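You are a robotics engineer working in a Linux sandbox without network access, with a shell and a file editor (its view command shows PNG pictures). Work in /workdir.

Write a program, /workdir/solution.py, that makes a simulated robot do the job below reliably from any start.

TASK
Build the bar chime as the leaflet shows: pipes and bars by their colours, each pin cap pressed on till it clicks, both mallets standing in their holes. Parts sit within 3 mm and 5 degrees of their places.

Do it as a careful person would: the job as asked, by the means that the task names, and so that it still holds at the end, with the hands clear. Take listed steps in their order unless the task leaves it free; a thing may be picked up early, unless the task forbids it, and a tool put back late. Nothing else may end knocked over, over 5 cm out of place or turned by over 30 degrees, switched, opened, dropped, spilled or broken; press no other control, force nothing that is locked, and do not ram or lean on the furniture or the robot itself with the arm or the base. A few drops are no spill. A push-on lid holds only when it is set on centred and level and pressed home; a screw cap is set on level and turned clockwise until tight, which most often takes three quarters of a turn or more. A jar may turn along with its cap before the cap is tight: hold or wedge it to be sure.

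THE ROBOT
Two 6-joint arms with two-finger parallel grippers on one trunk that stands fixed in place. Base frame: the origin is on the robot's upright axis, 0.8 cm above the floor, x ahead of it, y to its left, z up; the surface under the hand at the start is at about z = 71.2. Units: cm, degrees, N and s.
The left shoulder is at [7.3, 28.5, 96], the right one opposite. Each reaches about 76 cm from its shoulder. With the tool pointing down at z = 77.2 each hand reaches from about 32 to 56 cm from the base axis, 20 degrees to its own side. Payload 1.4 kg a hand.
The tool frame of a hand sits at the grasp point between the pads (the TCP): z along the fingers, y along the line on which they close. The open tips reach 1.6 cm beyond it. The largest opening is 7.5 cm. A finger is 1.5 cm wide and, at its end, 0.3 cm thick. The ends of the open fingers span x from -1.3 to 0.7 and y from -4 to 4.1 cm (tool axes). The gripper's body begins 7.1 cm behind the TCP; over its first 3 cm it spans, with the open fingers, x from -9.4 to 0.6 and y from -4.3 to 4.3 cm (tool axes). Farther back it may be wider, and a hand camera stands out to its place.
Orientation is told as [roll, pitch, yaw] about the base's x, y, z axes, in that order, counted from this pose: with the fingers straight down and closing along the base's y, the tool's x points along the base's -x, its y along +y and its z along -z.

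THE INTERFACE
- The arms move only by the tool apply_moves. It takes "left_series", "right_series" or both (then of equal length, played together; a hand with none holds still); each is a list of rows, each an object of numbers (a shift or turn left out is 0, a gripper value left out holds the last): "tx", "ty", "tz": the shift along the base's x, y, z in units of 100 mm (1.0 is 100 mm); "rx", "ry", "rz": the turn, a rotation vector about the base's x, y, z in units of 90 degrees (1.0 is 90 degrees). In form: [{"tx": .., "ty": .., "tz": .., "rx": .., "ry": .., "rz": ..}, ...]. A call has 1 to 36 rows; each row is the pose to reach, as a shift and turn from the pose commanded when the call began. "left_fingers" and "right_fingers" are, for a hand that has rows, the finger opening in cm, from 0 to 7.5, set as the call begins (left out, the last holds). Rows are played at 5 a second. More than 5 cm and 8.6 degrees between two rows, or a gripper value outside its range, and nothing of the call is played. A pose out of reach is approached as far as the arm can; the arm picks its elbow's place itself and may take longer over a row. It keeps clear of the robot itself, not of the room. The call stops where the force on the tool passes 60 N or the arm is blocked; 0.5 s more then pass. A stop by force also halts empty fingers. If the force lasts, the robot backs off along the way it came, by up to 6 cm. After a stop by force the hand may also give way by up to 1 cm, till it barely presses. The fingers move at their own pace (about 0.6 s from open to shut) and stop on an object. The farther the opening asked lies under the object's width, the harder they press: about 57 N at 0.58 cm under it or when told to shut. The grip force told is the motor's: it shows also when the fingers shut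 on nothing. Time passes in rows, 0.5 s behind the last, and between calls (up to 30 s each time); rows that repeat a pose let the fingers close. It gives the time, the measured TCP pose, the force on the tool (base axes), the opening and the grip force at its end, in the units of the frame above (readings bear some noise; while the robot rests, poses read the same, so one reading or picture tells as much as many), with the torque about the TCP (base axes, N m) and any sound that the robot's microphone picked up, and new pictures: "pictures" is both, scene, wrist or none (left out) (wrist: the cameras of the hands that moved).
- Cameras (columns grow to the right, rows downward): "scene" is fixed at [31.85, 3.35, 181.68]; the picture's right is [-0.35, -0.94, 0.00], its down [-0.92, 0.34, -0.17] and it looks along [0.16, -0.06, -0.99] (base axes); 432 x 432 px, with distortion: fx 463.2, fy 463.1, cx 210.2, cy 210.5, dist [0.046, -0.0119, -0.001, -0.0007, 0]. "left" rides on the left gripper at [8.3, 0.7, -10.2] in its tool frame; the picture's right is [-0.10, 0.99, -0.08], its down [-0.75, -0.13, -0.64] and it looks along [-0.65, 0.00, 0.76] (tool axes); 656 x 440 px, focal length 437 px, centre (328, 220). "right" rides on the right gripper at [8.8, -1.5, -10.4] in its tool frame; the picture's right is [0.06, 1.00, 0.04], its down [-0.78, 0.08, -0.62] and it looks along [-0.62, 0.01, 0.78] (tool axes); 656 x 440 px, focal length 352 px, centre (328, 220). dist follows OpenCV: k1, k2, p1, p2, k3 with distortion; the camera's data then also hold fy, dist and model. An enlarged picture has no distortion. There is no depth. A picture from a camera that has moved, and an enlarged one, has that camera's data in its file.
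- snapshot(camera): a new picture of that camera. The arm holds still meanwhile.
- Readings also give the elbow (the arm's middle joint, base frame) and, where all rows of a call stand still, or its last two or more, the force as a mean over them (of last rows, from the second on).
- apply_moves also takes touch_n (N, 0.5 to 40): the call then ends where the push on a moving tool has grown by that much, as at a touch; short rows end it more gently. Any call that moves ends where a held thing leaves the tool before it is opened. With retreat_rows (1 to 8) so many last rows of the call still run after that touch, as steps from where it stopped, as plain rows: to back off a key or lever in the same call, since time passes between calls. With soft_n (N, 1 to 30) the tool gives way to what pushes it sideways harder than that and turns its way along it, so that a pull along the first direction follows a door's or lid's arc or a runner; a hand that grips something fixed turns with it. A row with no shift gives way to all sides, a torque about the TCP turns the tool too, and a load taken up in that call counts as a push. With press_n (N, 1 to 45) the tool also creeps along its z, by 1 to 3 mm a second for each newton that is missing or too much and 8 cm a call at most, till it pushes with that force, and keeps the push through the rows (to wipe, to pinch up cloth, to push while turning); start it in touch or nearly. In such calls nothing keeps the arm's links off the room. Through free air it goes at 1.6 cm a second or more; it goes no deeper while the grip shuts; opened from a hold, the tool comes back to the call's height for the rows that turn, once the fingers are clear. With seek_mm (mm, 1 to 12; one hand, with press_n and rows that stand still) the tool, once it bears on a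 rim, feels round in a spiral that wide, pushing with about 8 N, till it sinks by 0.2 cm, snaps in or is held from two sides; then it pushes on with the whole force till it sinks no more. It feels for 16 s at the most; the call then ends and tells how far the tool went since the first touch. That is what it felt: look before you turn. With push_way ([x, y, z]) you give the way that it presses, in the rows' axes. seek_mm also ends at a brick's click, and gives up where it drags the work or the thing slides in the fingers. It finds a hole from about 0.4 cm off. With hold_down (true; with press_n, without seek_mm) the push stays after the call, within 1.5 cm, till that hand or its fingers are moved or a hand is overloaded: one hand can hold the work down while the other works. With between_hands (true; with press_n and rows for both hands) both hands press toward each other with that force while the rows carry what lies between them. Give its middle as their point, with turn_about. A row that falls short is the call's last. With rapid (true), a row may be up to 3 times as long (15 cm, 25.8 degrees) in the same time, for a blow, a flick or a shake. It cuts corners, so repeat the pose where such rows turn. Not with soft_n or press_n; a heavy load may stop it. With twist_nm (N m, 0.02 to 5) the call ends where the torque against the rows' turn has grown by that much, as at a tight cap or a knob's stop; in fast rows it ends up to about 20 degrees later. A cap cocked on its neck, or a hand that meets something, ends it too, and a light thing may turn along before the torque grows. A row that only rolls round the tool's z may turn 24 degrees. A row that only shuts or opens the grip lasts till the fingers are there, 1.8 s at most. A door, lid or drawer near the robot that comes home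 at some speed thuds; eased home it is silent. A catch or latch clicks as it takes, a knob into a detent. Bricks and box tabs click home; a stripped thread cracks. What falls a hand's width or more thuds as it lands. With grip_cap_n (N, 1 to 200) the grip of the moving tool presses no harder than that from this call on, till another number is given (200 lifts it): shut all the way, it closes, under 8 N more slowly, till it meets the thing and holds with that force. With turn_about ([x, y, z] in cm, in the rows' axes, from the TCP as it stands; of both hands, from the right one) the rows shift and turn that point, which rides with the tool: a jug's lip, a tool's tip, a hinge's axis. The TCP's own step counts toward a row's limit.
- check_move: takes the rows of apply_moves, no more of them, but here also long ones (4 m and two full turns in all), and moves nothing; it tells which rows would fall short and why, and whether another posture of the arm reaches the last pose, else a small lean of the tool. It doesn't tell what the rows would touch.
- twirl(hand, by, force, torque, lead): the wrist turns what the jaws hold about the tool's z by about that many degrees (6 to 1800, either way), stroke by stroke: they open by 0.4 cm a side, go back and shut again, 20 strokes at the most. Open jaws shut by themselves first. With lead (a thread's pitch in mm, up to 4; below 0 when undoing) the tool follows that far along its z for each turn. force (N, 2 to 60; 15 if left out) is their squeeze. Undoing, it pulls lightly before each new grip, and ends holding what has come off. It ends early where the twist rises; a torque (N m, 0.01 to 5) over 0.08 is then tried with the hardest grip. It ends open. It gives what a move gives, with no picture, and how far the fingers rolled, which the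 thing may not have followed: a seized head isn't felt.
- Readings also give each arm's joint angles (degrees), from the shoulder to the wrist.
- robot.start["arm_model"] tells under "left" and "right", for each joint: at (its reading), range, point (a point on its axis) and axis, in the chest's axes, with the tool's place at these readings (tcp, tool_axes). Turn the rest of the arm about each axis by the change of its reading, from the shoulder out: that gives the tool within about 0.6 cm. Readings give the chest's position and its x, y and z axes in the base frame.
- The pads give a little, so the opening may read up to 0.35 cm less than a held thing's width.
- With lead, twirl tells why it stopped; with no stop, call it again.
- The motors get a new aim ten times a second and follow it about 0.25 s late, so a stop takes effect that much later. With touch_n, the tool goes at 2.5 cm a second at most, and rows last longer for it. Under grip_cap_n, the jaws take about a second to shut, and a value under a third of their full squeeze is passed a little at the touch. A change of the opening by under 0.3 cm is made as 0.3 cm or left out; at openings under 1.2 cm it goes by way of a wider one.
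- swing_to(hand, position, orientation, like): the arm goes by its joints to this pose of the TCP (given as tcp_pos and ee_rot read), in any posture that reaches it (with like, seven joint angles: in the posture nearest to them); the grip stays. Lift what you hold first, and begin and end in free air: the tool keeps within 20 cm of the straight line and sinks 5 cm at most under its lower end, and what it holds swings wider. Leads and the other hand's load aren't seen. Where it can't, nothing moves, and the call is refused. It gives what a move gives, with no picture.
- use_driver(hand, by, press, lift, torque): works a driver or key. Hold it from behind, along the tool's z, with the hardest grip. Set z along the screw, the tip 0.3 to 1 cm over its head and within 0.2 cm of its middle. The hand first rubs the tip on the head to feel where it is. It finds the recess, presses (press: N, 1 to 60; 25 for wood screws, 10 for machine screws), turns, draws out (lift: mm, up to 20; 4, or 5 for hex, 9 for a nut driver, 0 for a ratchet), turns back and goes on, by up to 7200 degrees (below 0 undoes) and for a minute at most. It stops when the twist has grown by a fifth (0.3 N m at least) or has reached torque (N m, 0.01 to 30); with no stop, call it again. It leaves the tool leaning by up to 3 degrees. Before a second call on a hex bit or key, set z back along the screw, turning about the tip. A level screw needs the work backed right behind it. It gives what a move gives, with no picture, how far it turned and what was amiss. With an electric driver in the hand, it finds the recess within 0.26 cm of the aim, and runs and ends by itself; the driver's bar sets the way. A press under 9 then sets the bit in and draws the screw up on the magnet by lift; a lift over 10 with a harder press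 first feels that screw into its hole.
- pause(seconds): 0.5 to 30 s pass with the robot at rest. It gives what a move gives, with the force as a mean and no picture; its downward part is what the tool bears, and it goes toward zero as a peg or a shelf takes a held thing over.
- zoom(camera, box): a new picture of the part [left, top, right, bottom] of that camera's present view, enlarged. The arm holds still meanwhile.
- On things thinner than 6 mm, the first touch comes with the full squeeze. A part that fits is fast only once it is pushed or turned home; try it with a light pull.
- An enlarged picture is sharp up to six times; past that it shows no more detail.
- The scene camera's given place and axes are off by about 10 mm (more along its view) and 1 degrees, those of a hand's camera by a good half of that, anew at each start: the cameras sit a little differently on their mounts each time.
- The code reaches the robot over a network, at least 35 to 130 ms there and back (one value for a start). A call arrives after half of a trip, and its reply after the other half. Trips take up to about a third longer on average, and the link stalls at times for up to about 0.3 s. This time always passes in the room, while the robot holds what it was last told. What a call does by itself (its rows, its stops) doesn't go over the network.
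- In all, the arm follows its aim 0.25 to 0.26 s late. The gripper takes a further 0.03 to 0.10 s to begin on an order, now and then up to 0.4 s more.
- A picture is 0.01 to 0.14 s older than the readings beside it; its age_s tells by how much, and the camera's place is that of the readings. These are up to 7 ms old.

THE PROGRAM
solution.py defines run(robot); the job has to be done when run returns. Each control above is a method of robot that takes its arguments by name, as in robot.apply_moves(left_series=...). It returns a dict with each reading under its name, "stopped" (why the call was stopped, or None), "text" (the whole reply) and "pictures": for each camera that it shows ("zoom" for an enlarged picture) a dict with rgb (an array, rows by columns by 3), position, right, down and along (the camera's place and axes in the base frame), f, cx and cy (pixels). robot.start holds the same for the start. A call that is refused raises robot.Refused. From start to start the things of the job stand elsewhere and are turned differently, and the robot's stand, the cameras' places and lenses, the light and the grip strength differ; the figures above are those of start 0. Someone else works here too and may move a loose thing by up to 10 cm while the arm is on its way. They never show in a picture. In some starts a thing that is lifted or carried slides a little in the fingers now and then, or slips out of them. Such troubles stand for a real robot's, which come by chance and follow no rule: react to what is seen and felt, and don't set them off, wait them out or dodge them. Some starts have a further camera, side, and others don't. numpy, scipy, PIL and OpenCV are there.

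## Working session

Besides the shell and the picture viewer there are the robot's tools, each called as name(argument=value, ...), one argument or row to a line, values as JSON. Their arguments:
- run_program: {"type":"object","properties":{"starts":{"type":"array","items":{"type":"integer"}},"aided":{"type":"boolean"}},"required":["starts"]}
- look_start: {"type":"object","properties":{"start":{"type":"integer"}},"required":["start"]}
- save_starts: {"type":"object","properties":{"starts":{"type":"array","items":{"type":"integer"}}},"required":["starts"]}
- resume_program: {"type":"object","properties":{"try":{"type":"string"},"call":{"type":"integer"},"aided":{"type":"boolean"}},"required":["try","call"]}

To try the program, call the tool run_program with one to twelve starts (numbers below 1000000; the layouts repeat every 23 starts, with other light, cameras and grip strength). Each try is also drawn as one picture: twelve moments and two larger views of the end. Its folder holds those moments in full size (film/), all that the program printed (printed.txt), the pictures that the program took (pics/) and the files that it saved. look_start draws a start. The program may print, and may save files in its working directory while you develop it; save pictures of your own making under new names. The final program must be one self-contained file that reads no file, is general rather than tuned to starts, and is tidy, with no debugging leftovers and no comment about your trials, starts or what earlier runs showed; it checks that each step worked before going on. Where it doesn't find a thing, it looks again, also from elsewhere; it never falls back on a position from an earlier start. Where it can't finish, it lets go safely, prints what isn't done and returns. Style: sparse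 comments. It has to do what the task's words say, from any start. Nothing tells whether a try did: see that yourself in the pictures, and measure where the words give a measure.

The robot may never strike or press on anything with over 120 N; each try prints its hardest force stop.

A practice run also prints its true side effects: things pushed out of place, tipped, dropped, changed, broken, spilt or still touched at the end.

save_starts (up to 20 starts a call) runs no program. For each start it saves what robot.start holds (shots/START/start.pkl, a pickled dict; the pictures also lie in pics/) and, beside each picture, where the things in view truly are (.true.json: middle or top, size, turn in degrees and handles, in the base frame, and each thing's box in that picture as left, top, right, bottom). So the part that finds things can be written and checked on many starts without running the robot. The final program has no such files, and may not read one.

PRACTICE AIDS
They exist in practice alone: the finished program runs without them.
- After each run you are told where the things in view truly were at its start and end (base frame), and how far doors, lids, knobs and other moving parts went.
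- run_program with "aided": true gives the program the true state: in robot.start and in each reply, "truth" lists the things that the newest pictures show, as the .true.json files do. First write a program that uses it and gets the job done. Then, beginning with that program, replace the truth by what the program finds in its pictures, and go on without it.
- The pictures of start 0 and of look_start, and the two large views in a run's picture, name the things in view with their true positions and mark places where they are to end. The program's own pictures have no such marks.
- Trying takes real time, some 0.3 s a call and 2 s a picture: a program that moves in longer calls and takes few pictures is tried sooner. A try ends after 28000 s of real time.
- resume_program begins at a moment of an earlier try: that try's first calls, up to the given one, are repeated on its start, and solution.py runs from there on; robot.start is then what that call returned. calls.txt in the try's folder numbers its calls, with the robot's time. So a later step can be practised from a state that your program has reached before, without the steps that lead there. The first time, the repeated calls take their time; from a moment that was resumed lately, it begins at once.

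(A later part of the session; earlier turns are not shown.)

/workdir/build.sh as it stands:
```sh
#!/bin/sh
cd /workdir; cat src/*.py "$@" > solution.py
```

```bash
cd /workdir && cat src/4_bench.py; cat dev/hook.py dev/full.py dev/m9.py dev/inj2.py
```

```text
# ---------------------------------------------------------------- what lies where

def hinged(spread, lever):
    """A pose covariance given about a pivot, moved to the point that lies at lever from it."""
    A = np.eye(6)
    A[:3, 3:] = np.radians(np.cross(np.eye(3), lever)).T
    return A @ spread @ A.T


class Bench:
    """The frame, its surroundings and the parts, as far as they have been seen."""

    def __init__(self, T, s):
        self.T, self.s = T, s
        self.frame, self.board, self.room = (Body(f(s), T) for f in (frame_solids, board_solids, room_solids))
        self.plate, self.trunk = Body([Box(0, 0, 31, 89.2, 77, 83, BLACK)], pose()), Body(trunk_solids(), pose())
        self.deck_z, self.mat_z = T[2, 3], T[2, 3] - FRAME_SIZE[2] * s
        self.pipes, self.bars = [Pipe(i, s) for i in range(6)], [Bar(i, s) for i in range(6)]
        self.caps, self.mallets = [Cap(s) for _ in range(6)], [Mallet(s) for _ in range(2)]
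        self.parts = self.pipes + self.bars + self.caps + self.mallets
        cap, mallet = self.caps[0], self.mallets[0]
        self.pins = [bar.seat @ pose((bar.pins[0, 0], 0, bar.length + CAP_GAP * s + cap.length)) for bar in self.bars]
        self.holes = [pose((MALLET_HOLE[0] * s, side * MALLET_HOLE[1] * s, mallet.length - mallet.entry))
                      for side in (1, -1)]
        self.stands = [pose((x * s, y * s, mallet.length - FRAME_SIZE[2] * s)) for x, y in STANDS]
        self.misses = []
        self.unseen = [Body([Box(-14, 0, 46, 90, -9, 1, FELT, False), Box(-1, -28, 5, 15, -9, 10.5, FELT, False)], T)]

    def next_part(self):
        """The part whose turn it is by the leaflet, with its seat set; None when all are in place."""
        for part in self.pipes + self.bars:
            if not part.done:
                return part
        for kind, seats in ((self.caps, self.pins), (self.mallets, self.holes)):
            left = [part for part in kind if not part.done]
            if left:
                seat = next(s for s in seats if not any(p.done and p.seat is s for p in kind))
                part = min((p for p in left if p.T is not None), default=left[0], key=lambda p: (
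                    self.times_missed(p, p.T), p.seat is not seat, np.hypot(*offset(p.T, self.T @ seat)[:2])))
                part.seat = seat
                return part
        return None

    def forget(self):
        """Drops what is known of the loose parts."""
        self.unseen = []
        for part in self.parts:
            if not part.done and not self.on_pin(part):
                part.T, part.seat = None, None if part.colour is None else part.seat

    def shift(self, step):
        """Follows a shift of the board with all that is fitted to it."""
        motion = nudged(self.T, step) @ inv(self.T)
        for body in [self, self.frame, self.board] + [part for part in self.parts if part.done]:
            body.T = motion @ body.T

    def seats(self, part):
        """The poses in which such a part can sit in the frame."""
        return self.T @ (self.pins if isinstance(part, Cap) else self.holes if isinstance(part, Mallet) else [part.seat])

    def mouth(self, part):
        """Where the part's foot enters its hole or meets its pins."""
        return carry(self.T @ part.seat, part.foot) + UP * part.entry

    def at_seat(self, part, point):
        return np.linalg.norm(self.seats(part)[:, :3, 3] - point, axis=1).min() < 0.6

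    def on_pin(self, part):
        """Whether the part is a cap that stands on the pin that it is meant for."""
        known = isinstance(part, Cap) and part.T is not None and part.seat is not None
        return known and max(self.off_seat(part)[:2]) < 0.6

    def off_seat(self, part):
        """How far the part's middle is beside and above its place (cm), and how far it leans (degrees)."""
        shift = (part.T - self.T @ part.seat) @ [0, 0, (part.low[2] + part.high[2]) / 2, 1]
        return np.hypot(*shift[:2]), shift[2], np.linalg.norm(swing(part.T[:3, 2], UP))

    def area(self):
        """Points all over the part of the table where things may lie."""
        return carry(self.T, [(x, y, -8) for x in range(-34, 15, 2) for y in range(-48, 49, 2)])

    def bodies(self, but=None):
        return [self.frame, self.board, self.room, self.plate] + [
            p for p in self.parts if p.T is not None and p is not but]

    def gaps(self, centres, radii, but=None, most=2.0):
        """For sets of spheres, the least gap to each body."""
        bodies = self.bodies(but) + [self.trunk] + self.unseen
        return np.stack([body.gaps(centres, radii, most).min(-1) for body in bodies], -1)

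    def lift_off(self, part):
        """The shifts by which a part leaves its place: straight up, but first out from under the robot's base plate."""
        centres = carry(part.T, part.spheres[:, :3])
        if standing_mallet(part) or part.T[2, 3] > self.deck_z:
            return [UP * max(part.entry + 1.5, RISE)]
        if isinstance(part, Bar):
            shifts = np.outer(np.arange(0, 14, 0.5), part.T[:3, 0] * [1, 1, 0] * np.sign(part.T[0, 0]))
            beside = centres * [1, 1, 0] + self.plate.solids[0].middle + shifts[:, None]
            out = shifts[np.argmax(self.plate.gaps(beside, part.spheres[:, 3], 2.2).min(1))]
            if out.any():
                return [UP * 0.5, out + UP * 0.7, out + UP * RISE]
        return [UP * RISE]

    def off_mat(self, points):
        """How far points lie outside the mat's outline; below 0 inside."""
        mat = self.board.solids[0]
        return (np.abs(carry(inv(self.T), points) - mat.middle) - mat.half)[..., :2].max(-1)

    def resting(self, view, part, pixel, rests):
        """The poses in which a part whose origin shows at this pixel may lie."""
        fitted = [self.frame] + [bar for bar in self.bars if bar.done]
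        under = view.T[2, 3] + view.rays(pixel)[2] * cast(view, pixel[None], fitted)[0][0]
        poses = [T for T in self.seats(part) if np.linalg.norm(view.on_level(pixel, T[2, 3]) - T[:3, 3]) < 0.6]
        for R, height in rests:
            if under > self.deck_z - 0.1:
                levels = [under, self.deck_z + 2.5] if isinstance(part, Bar) else [under]
            elif self.off_mat(view.on_level(pixel, self.mat_z + height)) > 0.3:
                levels = [self.mat_z - MAT * self.s]
            else:
                levels = [self.mat_z + RAIL * self.s * isinstance(part, Bar)]
            poses += [pose(view.on_level(pixel, level + height), R) @ pose((x, 0, 0))
                      for level in levels for x in part.half_hidden]
        return poses

    def doubt(self, view, part):
        """How far a resting part may be from its guessed pose; only a close view tells its height and lean."""
        if np.linalg.norm(view.T[:3, 3] - part.T[:3, 3]) < 24:
            return loose(0.5, 4) if isinstance(part, (Bar, Mallet)) else loose((0.5, 0.5, 0.15), (0.5, 0.5, 10))
        if standing_mallet(part):
            return hinged(loose(0.15, 3), part.T[:3, 2] * part.length)
        return loose((0.5, 0.5, 0.02), (0.1, 0.1, 10))

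    def best_fit(self, view, part, guesses, reach, hands):
        """Fits the likeliest of some guessed poses, each within reach (cm); gives how well it fits and the pose."""
        known, others, ranked, fits = part.T, self.bodies(part) + hands, [], [(0, None)]
        for part.T in guesses:
            scale = view.scale(part.T[:3, 3])
            edges = Edges(view, part, hands, spacing=3, limit=100)
            shift, score = edges.best_shift(reach * scale, 1 + int(max(reach, 0.6) * scale / 16))
            ranked.append((score + 0.1 * abs(part.T[2, 2]), view.shifted(part.T, shift)))
        for _, part.T in sorted(ranked, key=lambda r: -r[0])[:8]:
            edge_sets, _ = refine([Unknown([part], self.doubt(view, part))],
                                  lambda: [Edges(view, part, others, spacing=3, limit=400)], (8, 5, 3, 2))
            share, count = support(edge_sets)
            if isinstance(part, Bar):  # only the ends and holes tell the bars apart
                share = (share + edge_sets[0].support(2.5, abs(edge_sets[0].tangents[:, 0]) < 0.7)) / 2
            if isinstance(part, Pipe):  # the edges of a shiny tube are faint
                share = (share + paint_match(view, part, others)) / 2
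            if count > (20 if standing_mallet(part) else 60) and (known is not None or self.plausible(part, part.T)):
                fits.append((share, part.T))
                if share > 0.95:
                    break
        part.T = known
        return max(fits, key=lambda f: f[0])

    def fit_cap(self, view, cap, hands):
        """As best_fit, for a close view of a cap, which may be as grey as the table."""
        known, others, ranked, fits = cap.T, self.bodies(cap) + hands, [], [(0, None)]
        field = grain(view.rgb, 0.006)
        view.rgb, view.gain = cv2.GaussianBlur(view.rgb, (0, 0), 0.8), 3.0

        def merit(length):
            return length / 5 + 0.1 * (cap.T[:3, 2] @ known[:3, 2] > 0.9)

        for cap.T in cap.variants():
            shift, length = Edges(view, cap, hands, spacing=3, limit=150).best_run(field, 55)
            ranked.append((merit(length), view.shifted(cap.T, shift)))
        for _, cap.T in sorted(ranked, key=lambda r: -r[0])[:8]:
            refine([Unknown([cap], self.doubt(view, cap))], lambda: [Edges(view, cap, others, spacing=3)], (4, 3, 3, 2))
            if self.plausible(cap, cap.T):
                fits.append((merit(Edges(view, cap, hands, spacing=2).best_run(field, 0)[1]), cap.T))
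        cap.T = known
        return max(fits, key=lambda f: f[0])

    def plausible(self, part, T):
        """Whether the part at T stays out of all else."""
        spheres = part.spheres[-5:] if isinstance(part, Mallet) else part.spheres
        centres, radii = carry(T, spheres[:, :3]), spheres[:, 3]
        ignored = [self.room, self.frame] if self.at_seat(part, T[:3, 3]) else [self.room]
        return all(body.gaps(centres, radii, 0).min() > (-0.9 if body is self.board else -0.6)
                   for body in self.bodies(part) if body not in ignored)

    def hue_errors(self, view, part, T, hands):
        """How far (radians) the picture's hue is from each of the six paints, where the part's own should show."""
        pixels, painted = paint_cover(view, part, T, self.bodies(part) + hands)
        tint = view.tint_at(pixels[painted]) if painted.any() else 0
        paints, least = (PAINT, 0.4) if isinstance(part, Pipe) else (BAR_PAINT, 0.7)
        return hue_gap(tint, paints) + np.pi * (abs(tint) < least * VIVID[part.colour])

    def search(self, view, hands):
        """Looks for the parts whose places aren't known: in sockets and seats, upright, then in any way they can lie."""
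        xs, ys = np.meshgrid(np.arange(-36, 21, CELL), np.arange(-56, 56, CELL), indexing="ij")
        pixels = view.project(carry(self.T, np.stack([xs, ys, np.full_like(xs, self.mat_z + 1 - self.deck_z)], -1)))
        flat, some = view.sample(pixels), pixels[::12, ::12].reshape(-1, 2)
        table = some[view.inside(some) & (cast(view, some, self.bodies() + hands)[1] == id(self.room.solids[0]))]
        if len(table) > 30:
            view.tint = chroma(np.median(view.sample(table), axis=0))
        tints = (chroma(flat) - view.tint) * view.inside(pixels)

        def painted_spots(kind):
            spots = np.vstack([pixels[patches(tints, part)] for part in kind])
            again = np.triu(cdist(spots, spots) < 5, 1).any(0)
            return [spot for spot in spots[~again] if self.known_paint(view, spot, 0.4) < 0.1]

        for socket in self.stands + self.holes:
            for mallet in missing(self.mallets)[:1]:
                share, T = self.best_fit(view, mallet, mallet.leans(self.T @ socket), 0.2, hands)
                mallet.T = T if share > 0.6 and dark(view, view.project(T[:3, 3])) else None
        for part in missing([part for part in self.pipes + self.bars if not part.done][:1]):
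            share, T = self.best_fit(view, part, self.seats(part), 0.2, hands)
            part.T = T if share > 0.6 and self.hue_errors(view, part, T, hands)[part.colour] < 0.35 else None
        self.assign(view, self.bars, painted_spots(self.bars), hands)
        collars = [spot for spot in pixels[rings(flat, 1.25, 0.78)] if self.known_paint(view, spot, 1.35) < 0.4]
        self.assign(view, self.pipes, collars, hands, upright=True)
        self.assign(view, self.pipes, painted_spots(self.pipes), hands)
        heads = [spot for spot in pixels[rings(flat, 1.08, 0.7)] if dark(view, spot)]
        self.assign(view, self.mallets, heads, hands)
        spots = [spot for spot in pixels[rings(flat, 0.68, 0.45)] if self.may_be_cap(view, spot, hands)]
        poses = [self.resting(view, self.caps[0], spot, self.caps[0].rests[:1])[0] for spot in spots]
        for T in sorted(poses, key=lambda T: self.times_missed(self.caps[0], T)):
            for cap in missing(self.caps)[:1]:
                cap.T = T if self.plausible(cap, T) and self.times_missed(cap, T) < 2 else None

    def surroundings(self, view, pixel, radius, hands):
        """The pixel and a ring round it (cm), and what the known things put there."""
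        turns = np.arange(8) * np.pi / 4
        ring = np.c_[np.cos(turns), np.sin(turns)] * radius * view.scale(view.on_level(pixel, self.mat_z))
        pixels = np.vstack([pixel, pixel + ring])
        return pixels, *cast(view, pixels, self.bodies() + hands)

    def known_paint(self, view, pixel, radius):
        """The share of a ring round this pixel in which known things account for its colour."""
        pixels, _, _, drawn = self.surroundings(view, pixel, radius, [])
        return np.mean((hue_gap(view.tint_at(pixels), drawn) < 0.55) & (abs(chroma(drawn)) > 0.45))

    def may_be_cap(self, view, pixel, hands):
        """Whether a round spot is white and stands free on a known surface."""
        pixels, depths, owners, _ = self.surroundings(view, pixel, 0.9, hands)
        grounds = [id(body.solids[0]) for body in [self.room, self.board, self.frame] + self.bars]
        stands = owners[0] in grounds or self.at_seat(self.caps[0], view.on_level(pixel, self.deck_z + self.pins[0][2, 3]))
        rgb = view.sample(pixels)
        return (stands and view.inside(pixels).all() and np.sum(abs(depths - depths[0]) > 3.5) < 3
                and abs(view.tint_at(0.6 * pixel + 0.4 * pixels)) < 0.16 and not dark(view, pixel)
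                and rgb[0].mean() > (1.2 if owners[0] == grounds[1] else 0.85) * np.median(rgb[1:].mean(1)))

    def times_missed(self, part, T):
        return sum(name == part.name and np.linalg.norm(point - T[:3, 3]) < 1.2 for name, point in self.misses)

    def assign(self, view, kind, spots, hands, upright=False):
        """Gives the missing parts of one kind the poses at these pixels that fit best, all taken together."""
        parts, places, fits = missing(kind), [], {}
        merits = np.zeros((len(parts), len(parts) * len(spots)))
        for (row, part), spot in itertools.product(enumerate(parts), spots):
            if isinstance(part, Bar) and hue_gap(view.tint_at(spot), part.paint) > 0.6:
                continue
            guesses = self.resting(view, part, spot, part.rests[:1 if upright else None])
            share, T = self.best_fit(view, part, guesses, part.reach, hands)
            if share < (0.45 if upright or isinstance(part, Bar) else 0.58) or self.times_missed(part, T) + upright > 1:
                continue
            error = 0 if part.colour is None else self.hue_errors(view, part, T, hands)[part.colour]
            merit = (share - 2 * error ** 2) / (1 + self.times_missed(part, T))
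            places.append(T[:2, 3])
            column = (cdist(places, places[-1:]) < 1.5).argmax()
            if error < 0.5 and merit > merits[row, column]:
                merits[row, column], fits[row, column] = merit, T
        for cell in sorted(zip(*linear_sum_assignment(merits, maximize=True)), key=lambda cell: -merits[cell]):
            if cell in fits and self.plausible(parts[cell[0]], fits[cell]):
                parts[cell[0]].T = fits[cell]


def dark(view, pixel):
    return view.sample(pixel[None]).max() < 0.55 * np.median(view.rgb[::20, ::20])


def standing_mallet(part):
    return isinstance(part, Mallet) and part.T[2, 2] > 0.9


def missing(parts):
    return [part for part in parts if part.T is None]


def paint_cover(view, part, T, others):
    """Pixels round a part at T where no known thing has much the same paint, and which should show its own."""
    solid = next(s for s in part.solids if tuple(s.colour) == part.paint)
    alike = [id(s) for body in others for s in body.solids
             if tuple(s.colour) in PAINT + BAR_PAINT and hue_gap(chroma(s.colour), part.paint) < 0.7]
    box = view.project(carry(T, solid.corners + 0.5 * unit(solid.corners)))
    pixels = np.stack(np.meshgrid(*np.linspace(box.min(0), box.max(0), 32).T), -1).reshape(-1, 2)
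    pixels = pixels[view.inside(pixels) & ~np.isin(cast(view, pixels, others)[1], alike)]
    return pixels, cast(view, pixels, [Body(part.solids, T)] + others)[1] == id(solid)


def paint_match(view, part, others):
    """The correlation between where the part's paint should show and where it does."""
    pixels, painted = paint_cover(view, part, part.T, others)
    if painted.all() or not painted.any():
        return 0.0
    amount = (chroma(view.sample(pixels)) / chroma(part.paint)).real
    return unit(amount - amount.mean()) @ unit(painted - painted.mean())


def patches(tints, part):
    """The cells of a flattened picture at the middles of the largest patches of the part's paint."""
    mask = (hue_gap(tints, part.paint) < 0.45) & (abs(tints) > VIVID[part.colour])
    _, _, stats, middles = cv2.connectedComponentsWithStats(
        cv2.morphologyEx(mask.astype(np.uint8), cv2.MORPH_CLOSE, np.ones((5, 5))))
    area, extent = stats[1:, 4] * CELL ** 2, stats[1:, 2:4].max(1) * CELL
    area = area * (area > 8 if isinstance(part, Bar) else extent < 6)
    chosen = [k for k in np.argsort(-area)[:7] if area[k] > 0.4]
    return tuple(middles[1:][chosen, ::-1].astype(int).T)


def rings(flat, radius, least):
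    """The cells of a flattened picture round which the edges run in a circle, the roundest first."""
    field = grain(flat, 0.02)
    steps = np.arange(-14, 15) * CELL
    around = steps + 1j * steps[:, None]
    ring = abs(abs(around) - radius) < 0.2
    kernel = ring * np.exp(2j * np.angle(around)) / ring.sum()
    roundness = cv2.filter2D(field.real, -1, kernel.real) + cv2.filter2D(field.imag, -1, kernel.imag)
    peaks = (roundness == cv2.dilate(roundness, np.ones((13, 13)))) & (roundness > least)
    return tuple(np.argwhere(peaks)[np.argsort(-roundness[peaks])].T)


# ---- dev hooks
import pickle as _pk, time as _time, traceback as _tb
np.set_printoptions(precision=2,suppress=True,linewidth=200)
_print=print; LIMIT=1150
def print(*a,**k):
    with open('log.txt','a') as f: _print(*a,file=f,**k)
    if str(a[0]).startswith(('Not in','The bar','Stopped','calls','Traceback')): _print(*a)
_refine=refine; _ES=[]
def refine(u,*a):
    r=_refine(u,*a); _ES.append((u[0].T,r[0],[x.T for x in u],u)); del _ES[:-4]; return r
class Rec:
    """Records replies (without pixels) for offline replay."""
    def __init__(s,robot): s.first=0; s.r=robot; s.start=robot.start; s.Refused=robot.Refused; s.log=[]; s.keep('start',{},robot.start); s.t0=_time.time()
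    def keep(s,name,kw,r):
        s.log.append((name,{k:v for k,v in kw.items() if 'series' not in k},{**r,'pictures':{c:{k:v for k,v in p.items() if k!='rgb'} for c,p in r.get('pictures',{}).items()}}))
    def __getattr__(s,name):
        def f(**kw):
            if len(s.log)>LIMIT: raise RuntimeError('dev call limit')
            r=getattr(s.r,name)(**kw); s.keep(name,kw,r)
            if 'leant' in r.get('text','') or r.get('stopped') or r.get('heard') not in (None,'snap'): print('EVENT',now(),extra(r))
            return r
        return f
    def save(s): _pk.dump(s.log,open('rec.pkl','wb'))
_run=run
def run(robot):
    global REC
    REC=Rec(robot)
    if 'arm_model' in robot.start: _pk.dump(dict(robot.start),open('start.pkl','wb'))
    try: main(REC)
    except Exception: print(_tb.format_exc())
    REC.save(); print('calls',len(REC.log),'real',round(_time.time()-REC.t0),'cpu',round(_time.process_time()),'MB',__import__('resource').getrusage(0).ru_maxrss//1000)

def state(J):
    return dict(call=len(REC.log)-1+getattr(REC,'first',0),F=J.bench.T,s=J.bench.s,scene=J.scene,tints=getattr(J,'tints',None),
        parts=[(p.T,p.done,p.seat) for p in J.bench.parts],
        arms=[(a.zero,a.mount,a.aim,a.hold,a.load and J.bench.parts.index(a.load)) for a in J.arms])
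def keep(J,name,**more):
    S=state(J); S.update(more); _pk.dump(S,open(f'st_{name}.pkl','wb')); print('kept',name,'call',S['call'])
def restore(robot,d,name):
    S=_pk.load(open(f'{d}/st_{name}.pkl','rb')); now=robot.start; robot.first=S['call']
    robot.start=_pk.load(open(sorted(__import__('glob').glob(f"/workdir/runs/*_start{d.split('start')[-1]}/start.pkl")or[f"/workdir/shots/{d.split('start')[-1]}/start.pkl"])[0],'rb'))
    J=Job(robot); J.set_bench(S['F'],S['s']); J.scene=S['scene']; J.bench.unseen=[]
    if S.get('tints'): J.tints=S['tints']
    for p,v in zip(J.bench.parts,S['parts']):
        p.T,p.done,p.seat=v
        if p.seat is not None: p.seat=next((s for s in J.bench.pins+J.bench.holes if np.allclose(s,p.seat)),p.seat)
    if 'left_tcp_pos' not in now: now=robot.pause(seconds=0.5)
    for a,v in zip(J.arms,S['arms']):
        a.zero,a.mount,a.aim,a.hold,k=v; a.load=None if k is None else J.bench.parts[k]; a.note(now)
    return J,S
def extra(r): return [l for l in r['text'].split('\n') if not l.startswith(('left_','right_','chest','time_s')) and 'joints allow' not in l]
def overlay(name,Es):
    views=list(dict.fromkeys(E.view for E in Es)); ims=[]
    for v in views:
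        im=np.clip(v.rgb,0,255).astype(np.uint8).copy()
        for E in Es:
            if E.view is v:
                ok=(E.weight>.25)&(np.abs(E.errors())<1.5)
                for p,o in zip(E.pixels(),ok): cv2.circle(im,tuple(int(x) for x in np.round(p*16)),9,(0,255,255) if o else (255,0,255),-1,cv2.LINE_AA,4)
        ims.append(cv2.resize(im,(int(im.shape[1]*440/im.shape[0]),440)))
    cv2.imwrite(name+'.jpg',np.hstack(ims)[...,::-1])

def now(): return len(REC.log)-1+REC.first
def wrap(cls,name):
    def deco(f):
        old=getattr(cls,name); setattr(cls,name,lambda *a,**k:f(old,*a,**k))
    return deco
@wrap(Job,'sight')
def _(old,J,arm,part,spread):
    point=J.bench.mouth(part)
    h=arm.hold; r=old(J,arm,part,spread); k=[i for i,e in enumerate(_ES) if e[0] is part.T][0]; _,J.Es,Ts,U=_ES[k]; [x.put(T) for x,T in zip(U,Ts)]; alt='ALT' if k and _ES[k-1][3][0].things[0] is part else ''; overlay(f'o{now():03d}',J.Es); f=(0,0,-part.length)
    print('   sight',now(),alt,[round(E.support(),2) for E in J.Es],'foot',carry(part.T,f)-point,'lean',np.degrees(part.T[:2,2]).round(1),'dhold',offset(arm.hold,h).round(1) if arm.load else '','lag',carry(arm.T@arm.hold,f)-carry(arm.true(arm.aim)@arm.hold,f))
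    return r
@wrap(Job,'pick')
def _(old,J,move,part):
    k=int(np.abs(part.grips-move.grip).sum((1,2)).argmin()); T0=part.T
    print(now(),part.name,move.arm.side,list(itertools.product(part.tilts,part.shifts,part.bites))[k],'relay' if move.target is not None else '',move.arm.reply['time_s'])
    _pk.dump(state(J),open(f'st_{now()}.pkl','wb')); r=old(J,move,part)
    if move.arm.load: print('   moved',(part.T-T0)[:3,3],'width',round(move.arm.width-part.width,2),'hold',offset(move.arm.hold,inv(move.grip)))
    return r
@wrap(Arm,'dip')
def _(old,a,*k):
    r=old(a,*k); print('   dip',k[1:3],*r); return r
@wrap(Job,'survey')
def _(old,J):
    old(J); B=J.bench
    print('SURVEY',now(),'; '.join(p.name[:3]+p.name.split()[-1][0]+(' ?' if p.T is None else ' %.0f,%.0f,%.1f'%tuple(carry(inv(B.T),p.T[:3,3]))+('' if p.T[2,2]>.995 else '^%.0f'%np.degrees(np.arccos(p.T[2,2])))) for p in B.parts if not p.done))
    keep(J,str(now()))
@wrap(Job,'locate')
def _(old,J,arm,part):
    _pk.dump(dict(state(J),arm=J.arms.index(arm),part=J.bench.parts.index(part),reads=[(a.read,a.width) for a in J.arms],k=len(REC.log)),open(f'lo_{now()}.pkl','wb'))
    return old(J,arm,part)
@wrap(Job,'sight')
def _(old,J,arm,part,spread):
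    point=J.bench.mouth(part)
    _pk.dump(dict(state(J),arm=J.arms.index(arm),part=J.bench.parts.index(part),reads=[(a.read,a.width) for a in J.arms],k=len(REC.log),args=(point,spread),watching=J.watching),open(f'si_{now()}.pkl','wb'))
    return old(J,arm,part,spread)
@wrap(Arm,'press')
def _(old,a,T,p,F):
    k=len(REC.log)
    try: return old(a,T,p,F)
    finally: print('   press',a.side[0],round(np.degrees(np.arccos(-T[2,2]))),[(f,l[2].get('heard') or '',l[2]['stopped'] or '') for f,l in zip(F*3,REC.log[k:])],a.clicked)
@wrap(Job,'advance')
def _(old,J):
    REC.save(); return old(J)
def main(robot):
    _run(robot)
def main(robot):
    global LIMIT; LIMIT=260
    d,n=open('/workdir/dev/which.txt').read().split()
    J,S=restore(robot,'/workdir/runs/'+d,n)
    J.build(); J.finish(); print('The bar chime')
def main(robot):
    global LIMIT; LIMIT=1250
    rng=np.random.default_rng(int(abs(robot.start['left_tcp_pos'][0])*1000)); dropped=set()
    @wrap(Job,'travel')
    def _(old,J,arm,T,width=None):
        if isinstance(arm.load,Bar) and arm.load.name not in dropped:
            dropped.add(arm.load.name); rows=J.plan.route(arm,T,arm.width); h=rng.uniform(3,8.5); z0=arm.load.T[2,3]
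            k=next((i for i,r in enumerate(rows) if (arm.true(r)@arm.hold)[2,3]-z0>h),len(rows)//2)
            if k: arm.run(rows[:k])
            arm.play((rows[k:]+rows[-1:]*3)[:3],arm.load.width+.5); arm.play([arm.aim]*3,0); raise Trouble('INJ%d'%h)
        return old(J,arm,T,width)
    _run(robot)
```

```bash
cd /workdir; ./build.sh; grep -v "dip\|kept" runs/037_start92/log.txt | cut -c1-260 | sed -n 1,140p; cat dev/x19.py dev/y2.py
```

```text
SURVEY 57 redp -10,-26,-1.0; orap -15,-20,-1.9; yelp -10,-31,-2.7; grep -18,-27,-3.6; blup -7,-38,-4.2; purp -16,-36,-4.9; redb -13,26,-6.6; orab -13,37,-6.6; yelb -13,20,-6.6; greb -13,31,-6.6; blub -15,-1,-6.6; purb -20,-0,-6.6; pinc -19,-20,-6.9; pinc -20,-
57 red pipe right (52, 0, 0.8)  85.3
   moved [ 0.13  0.08 -0.11] width -0.11 hold [0.18 0.   0.01 0.   0.31 0.  ]
   sight 70  [0.92, 0.88, 0.81, 0.9] foot [0.   0.02 1.69] lean [-0.6  0.1] dhold [ 0.   0.  -0.   0.4 -1.   0. ] lag [-0.17 -0.13  0.02]
   sight 74  [0.9, 0.89, 0.77, 0.89] foot [-0.07  0.04 -0.43] lean [ 0.3 -0.1] dhold [-0.  -0.   0.1 -0.2  0.4  0. ] lag [-0.05 -0.09  0.37]
   sight 79  [0.93, 0.94, 0.75, 0.89] foot [-0.03 -0.07 -6.21] lean [0.1 0.5] dhold  lag [-0.22 -0.17 -0.61]
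79 orange pipe left (39, 0, 0.8)  129.0
   moved [-0.01 -0.01  0.25] width -0.08 hold [ 0.32  0.    0.19  0.    0.31 -0.  ]
   sight 93  [0.89, 0.82, 0.9, 0.85] foot [0.04 0.01 1.79] lean [-1.  -1.4] dhold [-0.  -0.  -0.  -1.   0.1  0.9] lag [-0.04  0.    0.2 ]
   sight 97  [0.92, 0.98, 0.88, 0.83] foot [-0.08  0.06 -0.79] lean [0.1 0.1] dhold [-0.   0.  -0.   0.1  0.  -0.1] lag [-0.   -0.09  0.18]
   sight 102  [0.97, 0.71, 0.85, 0.79] foot [-0.07  0.05 -5.36] lean [ 0. -0.] dhold  lag [-0.2   0.05 -0.53]
102 yellow pipe right (45, 0, 0.8)  181.7
   moved [ 0.17 -0.26 -0.1 ] width -0.14 hold [ 0.01  0.    0.02  0.    0.14 -0.  ]
   sight 116  [0.78, 0.85, 0.81, 0.73] foot [-0.1  -0.05  1.65] lean [ 1.7 -0.7] dhold [ 0.   0.   0.  -1.2  0.2  1.4] lag [-0.09 -0.13 -0.  ]
   sight 120  [0.87, 0.94, 0.78, 0.75] foot [-0.04  0.03 -0.4 ] lean [-0.3 -0.2] dhold [ 0.   0.  -0.   0.1 -0.2 -0.1] lag [ 0.01 -0.04  0.35]
   sight 125  [0.83, 0.71, 0.77, 0.72] foot [-0.01  0.01 -4.59] lean [-0.   0.3] dhold  lag [-0.16 -0.11 -0.58]
125 green pipe right (39, 0, 0.8)  255.2
Looking again: the green pipe is not where it was.
SURVEY 138 grep -12,-25,-3.6; blup -7,-38,-4.2; purp -16,-36,-4.9; redb -13,26,-6.6; orab -13,37,-6.5; yelb -13,20,-6.6; greb -13,31,-6.6; blub -15,-1,-6.6; purb -20,-0,-6.6; pinc -20,-34,-6.9; pinc -19,-20,-6.9; pinc -25,-34,-8.3; pinc -20,-43,-8.3; pinc -27,
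138 green pipe right (39, 0, 0.8)  269.8
   moved [ 0.13  0.08 -0.11] width -0.11 hold [ 0.14  0.    0.06  0.    0.5  -0.  ]
   sight 151  [0.73, 0.81, 0.86, 0.7] foot [ 0.26 -0.02  2.02] lean [-1.1  0.3] dhold [-0.   0.   0.   0.6 -0.2 -0.3] lag [ 0.   -0.03  0.31]
   sight 155  [0.83, 0.92, 0.73, 0.64] foot [-0.09 -0.02 -0.72] lean [0.1 0.2] dhold [ 0.   0.  -0.   0.1  0.2  0.1] lag [ 0.1  -0.05  0.42]
   sight 160  [0.96, 0.93, 0.73, 0.63] foot [-0.06 -0.04 -3.64] lean [0.2 0.4] dhold  lag [-0.16 -0.19 -0.71]
160 blue pipe right (39, 0, 0.8)  321.4
   moved [ 0.03 -0.15 -0.21] width -0.14 hold [0.09 0.   0.07 0.   0.36 0.  ]
   sight 173  [0.8, 0.76, 0.82, 0.82] foot [0.15 0.04 2.  ] lean [-0.1  0.4] dhold [-0.   0.   0.  -0.1  0.2  0.2] lag [ 0.05 -0.08  0.26]
   sight 177  [0.89, 0.92, 0.72, 0.82] foot [-0.06 -0.06 -0.71] lean [-0.1  0.1] dhold [ 0.  -0.  -0.   0.1  0.   0. ] lag [ 0.08 -0.05  0.35]
   sight 182  [0.96, 0.98, 0.72, 0.75] foot [-0.06 -0.07 -3.05] lean [0.2 0.4] dhold  lag [-0.09 -0.04 -0.47]
182 purple pipe right (32, 0, 0.8)  367.0
   moved [ 0.11 -0.2  -0.13] width -0.08 hold [0.04 0.   0.06 0.   0.18 0.  ]
   sight 195  [0.81, 0.64, 0.84, 0.79] foot [-0.07  0.07  1.91] lean [ 0.5 -0.3] dhold [ 0.   0.  -0.  -0.4  0.4  0.3] lag [-0.12 -0.1   0.16]
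   sight 199  [0.86, 0.85, 0.72, 0.77] foot [-0.1   0.01 -0.63] lean [ 0.1 -0.1] dhold [-0.   0.  -0.   0.1 -0.   0. ] lag [-0.01  0.06  0.38]
   sight 204  [0.94, 0.99, 0.76, 0.73] foot [-0.08 -0.03 -2.29] lean [0.1 0.1] dhold  lag [-0.2  -0.1  -0.53]
SURVEY 214 redb -13,26,-6.6; orab -13,37,-6.6; yelb -13,20,-6.6; greb -13,31,-6.6; blub -15,-1,-6.6; purb -20,-0,-6.6; pinc -20,-34,-6.9; pinc -19,-20,-6.9; pinc -25,-34,-8.3; pinc -20,-43,-8.3; pinc -27,-25,-8.3; pinc -26,-16,-8.3; malm -1,-24,8.3; malm -1,-3
214 red bar left (10, -2, 1.1)  413.6
   moved [ 0.17 -0.05  0.16] width -0.07 hold [ 0.07  0.    0.02  0.    0.04 -0.  ]
Looking again: INJ5.
SURVEY 234 redb -11,24,-6.6; orab -13,37,-6.6; yelb -13,20,-6.6; greb -13,31,-6.6; blub -15,-1,-6.6; purb -20,-0,-6.6; pinc -20,-34,-6.9; pinc -19,-20,-6.9; pinc -20,-43,-8.3; pinc -25,-34,-8.3; pinc -27,-25,-8.3; pinc -26,-16,-8.3; malm -1,-24,8.3; malm -1,-3
234 red bar left (10, 0, 1.35)  449.2
Looking again: the red bar is not in the fingers.
SURVEY 250 redb -10,24,-6.6; orab -13,37,-6.6; yelb -13,20,-6.6; greb -13,31,-6.6; blub -15,-1,-6.6; purb -20,-0,-6.6; pinc -20,-34,-6.9; pinc -19,-20,-6.9; pinc -25,-34,-8.3; pinc -20,-43,-8.3; pinc -27,-25,-8.3; pinc -26,-16,-8.3; malm -1,-24,8.3; malm -1,-3
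250 red bar left (32, -2, 1.1)  475.1
   moved [ 0.2 -0.1  0.1] width -0.07 hold [ 0.08  0.   -0.08  0.    0.43 -0.  ]
   sight 263  [0.95, 0.96, 0.89, 0.82] foot [-0.26 -0.05  1.46] lean [0.6 0. ] dhold [-0.1  0.   0.  -0.1 -0.2 -0.4] lag [-0.3  -0.04 -0.06]
   sight 267  [0.97, 0.9, 0.91, 0.82] foot [-0.09  0.08 -1.38] lean [ 0.6 -0.2] dhold [ 0. -0.  0. -0.  0.  0.] lag [-0.25  0.05 -0.11]
   sight 272  [0.91, 0.98, 0.89, 0.81] foot [-0.11  0.06 -1.8 ] lean [0.1 0.2] dhold  lag [-0.08 -0.05 -0.42]
272 orange bar left (25, 2, 1.1)  522.5
   moved [0.15 0.24 0.14] width -0.07 hold [ 0.12  0.   -0.03  0.    0.35  0.  ]
Looking again: INJ6.
SURVEY 293 orab -6,30,-6.6; yelb -13,20,-6.6; greb ?; blub -15,-1,-6.6; purb -20,-0,-6.6; pinc -20,-34,-6.9; pinc -19,-20,-6.9; pinc -20,-43,-8.3; pinc -25,-34,-8.3; pinc -27,-25,-8.3; pinc -26,-16,-8.3; malm -1,-24,8.3; malm -1,-33,8.4
293 orange bar left (25, 2, 1.1)  547.7
Looking again: the orange bar is not in the fingers.
SURVEY 318 orab -6,-1,2.6; yelb -13,20,-6.6; greb -13,31,-6.5; blub -15,-1,-6.6; purb -20,-0,-6.6; pinc -19,-20,-6.9; pinc -20,-34,-6.9; pinc -20,-43,-8.3; pinc -25,-34,-8.3; pinc -27,-25,-8.3; pinc -26,-16,-8.3; malm -1,-24,8.3; malm -1,-33,8.3
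318 orange bar right (39, -3.5, 1.1)  590.2
Looking again: the orange bar is not where it was.
SURVEY 341 orab -4,-3,0.0; yelb -13,20,-6.6; greb -13,31,-6.5; blub -15,-1,-6.6; purb -20,-0,-6.6; pinc -19,-20,-6.9; pinc -20,-34,-6.9; pinc -25,-34,-8.3; pinc -20,-43,-8.3; pinc -27,-25,-8.3; pinc -26,-16,-8.3; malm -1,-24,8.3; malm -1,-33,8.4
341 orange bar left (10, np.float64(-5.970757620705552), 1.1)  635.3
Looking again: the orange bar is not where it was.
SURVEY 363 orab -6,-1,2.6; yelb -13,20,-6.6; greb -13,31,-6.5; blub -15,-1,-6.6; purb -20,-0,-6.6; pinc -19,-20,-6.9; pinc -20,-34,-6.9; pinc -25,-34,-8.3; pinc -20,-43,-8.3; pinc -27,-25,-8.3; pinc -26,-16,-8.3; malm -1,-24,8.3; malm -1,-33,8.4
363 orange bar left (39, -2, 1.1)  672.5
Looking again: the orange bar is not where it was.
SURVEY 388 orab -3,30,-6.7; yelb -13,20,-6.6; greb -13,31,-6.5; blub -15,-1,-6.6; purb -20,-0,-6.6; pinc -20,-34,-6.9; pinc -19,-20,-6.9; pinc -25,-34,-8.3; pinc -20,-43,-8.3; pinc -27,-25,-8.3; pinc -26,-16,-8.3; malm -1,-24,8.3; malm -1,-33,8.3
388 orange bar left (25, 2, 1.1)  720.1
Looking again: the orange bar is not where it was.
SURVEY 413 orab -3,30,-6.7; yelb -13,20,-6.6; greb -13,31,-6.5; blub -15,-1,-6.6; purb -20,-0,-6.6; pinc -19,-20,-6.9; pinc -20,-34,-6.9; pinc -25,-34,-8.3; pinc -20,-43,-8.3; pinc -27,-25,-8.3; pinc -26,-16,-8.3; malm -1,-24,8.3; malm -1,-33,8.4
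413 orange bar left (39, 2, 1.1)  765.0
Looking again: the orange bar is not where it was.
SURVEY 435 orab 1,6,2.6; yelb -13,20,-6.6; greb -13,31,-6.5; blub -15,-1,-6.6; purb -20,-0,-6.6; pinc -19,-20,-6.9; pinc -20,-34,-6.9; pinc -25,-34,-8.3; pinc -20,-43,-8.3; pinc -27,-25,-8.3; pinc -26,-16,-8.3; malm -1,-24,8.3; malm -1,-33,8.3
435 orange bar right (39, -3.5, 1.1)  794.2
Looking again: the orange bar is not where it was.
SURVEY 458 orab -3,-4,2.4; yelb -13,20,-6.6; greb -13,31,-6.5; blub -15,-1,-6.6; purb -20,-0,-6.6; pinc -19,-20,-6.9; pinc -20,-34,-6.9; pinc -25,-34,-8.3; pinc -20,-43,-8.3; pinc -27,-25,-8.3; pinc -26,-16,-8.3; malm -1,-24,8.3; malm -1,-33,8.3
458 orange bar left (0, np.float64(-5.970757620705552), 1.1)  847.0
Looking again: the orange bar is not where it was.
SURVEY 480 orab 0,5,2.5; yelb -13,20,-6.6; greb -13,31,-6.5; blub -15,-1,-6.6; purb -20,-0,-6.6; pinc -19,-20,-6.9; pinc -20,-34,-6.9; pinc -25,-34,-8.3; pinc -20,-43,-8.3; pinc -27,-25,-8.3; pinc -26,-16,-8.3; malm -1,-24,8.3; malm -1,-33,8.3
480 orange bar right (32, np.float64(-5.970757620705552), 1.1)  887.7
Looking again: the orange bar is not where it was.
SURVEY 509 orab -9,28,-6.3; yelb -13,20,-6.6; greb -13,31,-6.5; blub -15,-1,-6.6; purb -20,-0,-6.6; pinc -19,-20,-6.9; pinc -20,-34,-6.9; pinc -25,-34,-8.3; pinc -20,-43,-8.3; pinc -27,-25,-8.3; pinc -26,-16,-8.3; malm -1,-24,8.3; malm -1,-33,8.3
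509 orange bar left (18, -2, 1.1)  953.9
Looking again: the orange bar is not in the fingers.
SURVEY 541 orab -9,28,-6.3; yelb -13,20,-6.6; greb -13,31,-6.5; blub -15,-1,-6.6; purb -20,-0,-6.6; pinc -19,-20,-6.9; pinc -20,-34,-6.9; pinc -25,-34,-8.3; pinc -20,-43,-8.3; pinc -27,-25,-8.3; pinc -26,-16,-8.3; malm -1,-24,8.3; malm -1,-33,8.3
541 orange bar left (39, 2, 1.1)  1019.4
544 orange bar left (0, np.float64(-5.970757620705552), 1.1)  1035.9
Looking again: the orange bar is not where it was.
SURVEY 572 orab -9,28,-6.3; yelb -13,20,-6.6; greb -13,31,-6.5; blub -15,-1,-6.6; purb -20,-0,-6.6; pinc -19,-20,-6.9; pinc -20,-34,-6.9; pinc -20,-43,-8.3; pinc -25,-34,-8.3; pinc -27,-25,-8.3; pinc -26,-16,-8.3; malm -1,-24,8.3; malm -1,-33,8.3
572 orange bar left (39, 2, 1.1)  1083.3
Looking again: the orange bar is not in the fingers.
SURVEY 604 orab -9,28,-6.3; yelb -13,20,-6.6; greb -13,32,-6.5; blub -15,-1,-6.6; purb -20,-0,-6.6; pinc -19,-20,-6.9; pinc -20,-34,-6.9; pinc -25,-34,-8.3; pinc -20,-43,-8.3; pinc -27,-25,-8.3; pinc -26,-16,-8.3; malm -1,-24,8.3; malm -1,-33,8.4
604 orange bar left (18, -2, 1.1)  1148.5
Looking again: the orange bar is not where it was.
Stopped: the orange bar can't be fitted.
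Not in place: orange bar, yellow bar, green bar, blue bar, purple bar, pin cap, pin cap, pin cap, pin cap, pin cap, pin cap, mallet, mallet.
calls 610 real 1317 cpu 293 MB 280
from dv import *
# draw the last overview mosaic taken before call N of a run, using the nearest earlier state
def mos(d,n):
    J,S=load(d,'st_%d'%max(k for k in numbered(d,'st') if k<=n)); k=min(n,len(rec(d))-1)
    while not(rec(d)[k][0]=='snapshot' and rec(d)[k][1]['camera']=='scene'): k-=1
    e=k+1
    while e<len(rec(d)) and rec(d)[e][0]=='zoom' and rec(d)[e][1]['camera']=='scene': e+=1
    v=pic(d,k); v.sharpen([pic(d,j) for j in range(k+1,e)]); v.T=J.scene
    return J,v
if __name__=='__main__':
    ims=[];lab=[]
    for a in sys.argv[1:]:
        d,n=a.split(':'); d=d.replace('_','_start'); J,v=mos(d,int(n)); B=J.bench; B.forget(); B.search(v,[])
        print(a,'; '.join(p.name[:3]+p.name.split()[-1][0]+(' ?' if p.T is None else ' %.1f,%.1f,%.1f'%tuple(carry(inv(B.T),p.T[:3,3]))+('' if p.T[2,2]>.995 else '^%.0f'%np.degrees(np.arccos(p.T[2,2])))) for p in B.parts if not p.done))
        ims.append(flat(v,B,[Edges(v,p,B.bodies(),3) for p in B.parts if p.T is not None and not p.done],cell=.11,xr=(-30,12),yr=(-48,20))); lab.append(a)
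    mont(ims,2,labels=lab)
from dv import *
ims=[];lab=[]
for a in sys.argv[1:]:
    d,n=a.split(':'); d=d.replace('_','_start'); n=next(k for k in numbered(d,'lo') if k>=int(n))
    J,S=load(d,f'lo_{n}'); B=J.bench; arm=J.arms[S['arm']]; part=B.parts[S['part']]
    v=J.look(arm, part.T[:3, 3], 4 + 2.5 * np.linalg.norm(part.high - part.low))
    ims.append(draw(v,[Edges(v,part,B.bodies(part)+J.hands(),3)])); lab.append(a+' exp')
    sh,T=B.best_fit(v,part,part.variants(),1.3,J.hands()) if not isinstance(part,Cap) else B.fit_cap(v,part,J.hands())
    print(a,n,part.name,sh,part.T[:3,3],None if T is None else offset(T,part.T),'q',arm.inverse(arm.read))
    if T is not None: part.T=T
    ims.append(draw(v,[Edges(v,part,B.bodies(part)+J.hands(),3)])); lab.append('%.2f'%sh)
mont([cv2.resize(i,None,fx=.55,fy=.55,interpolation=cv2.INTER_AREA) for i in ims],4,labels=lab)
```

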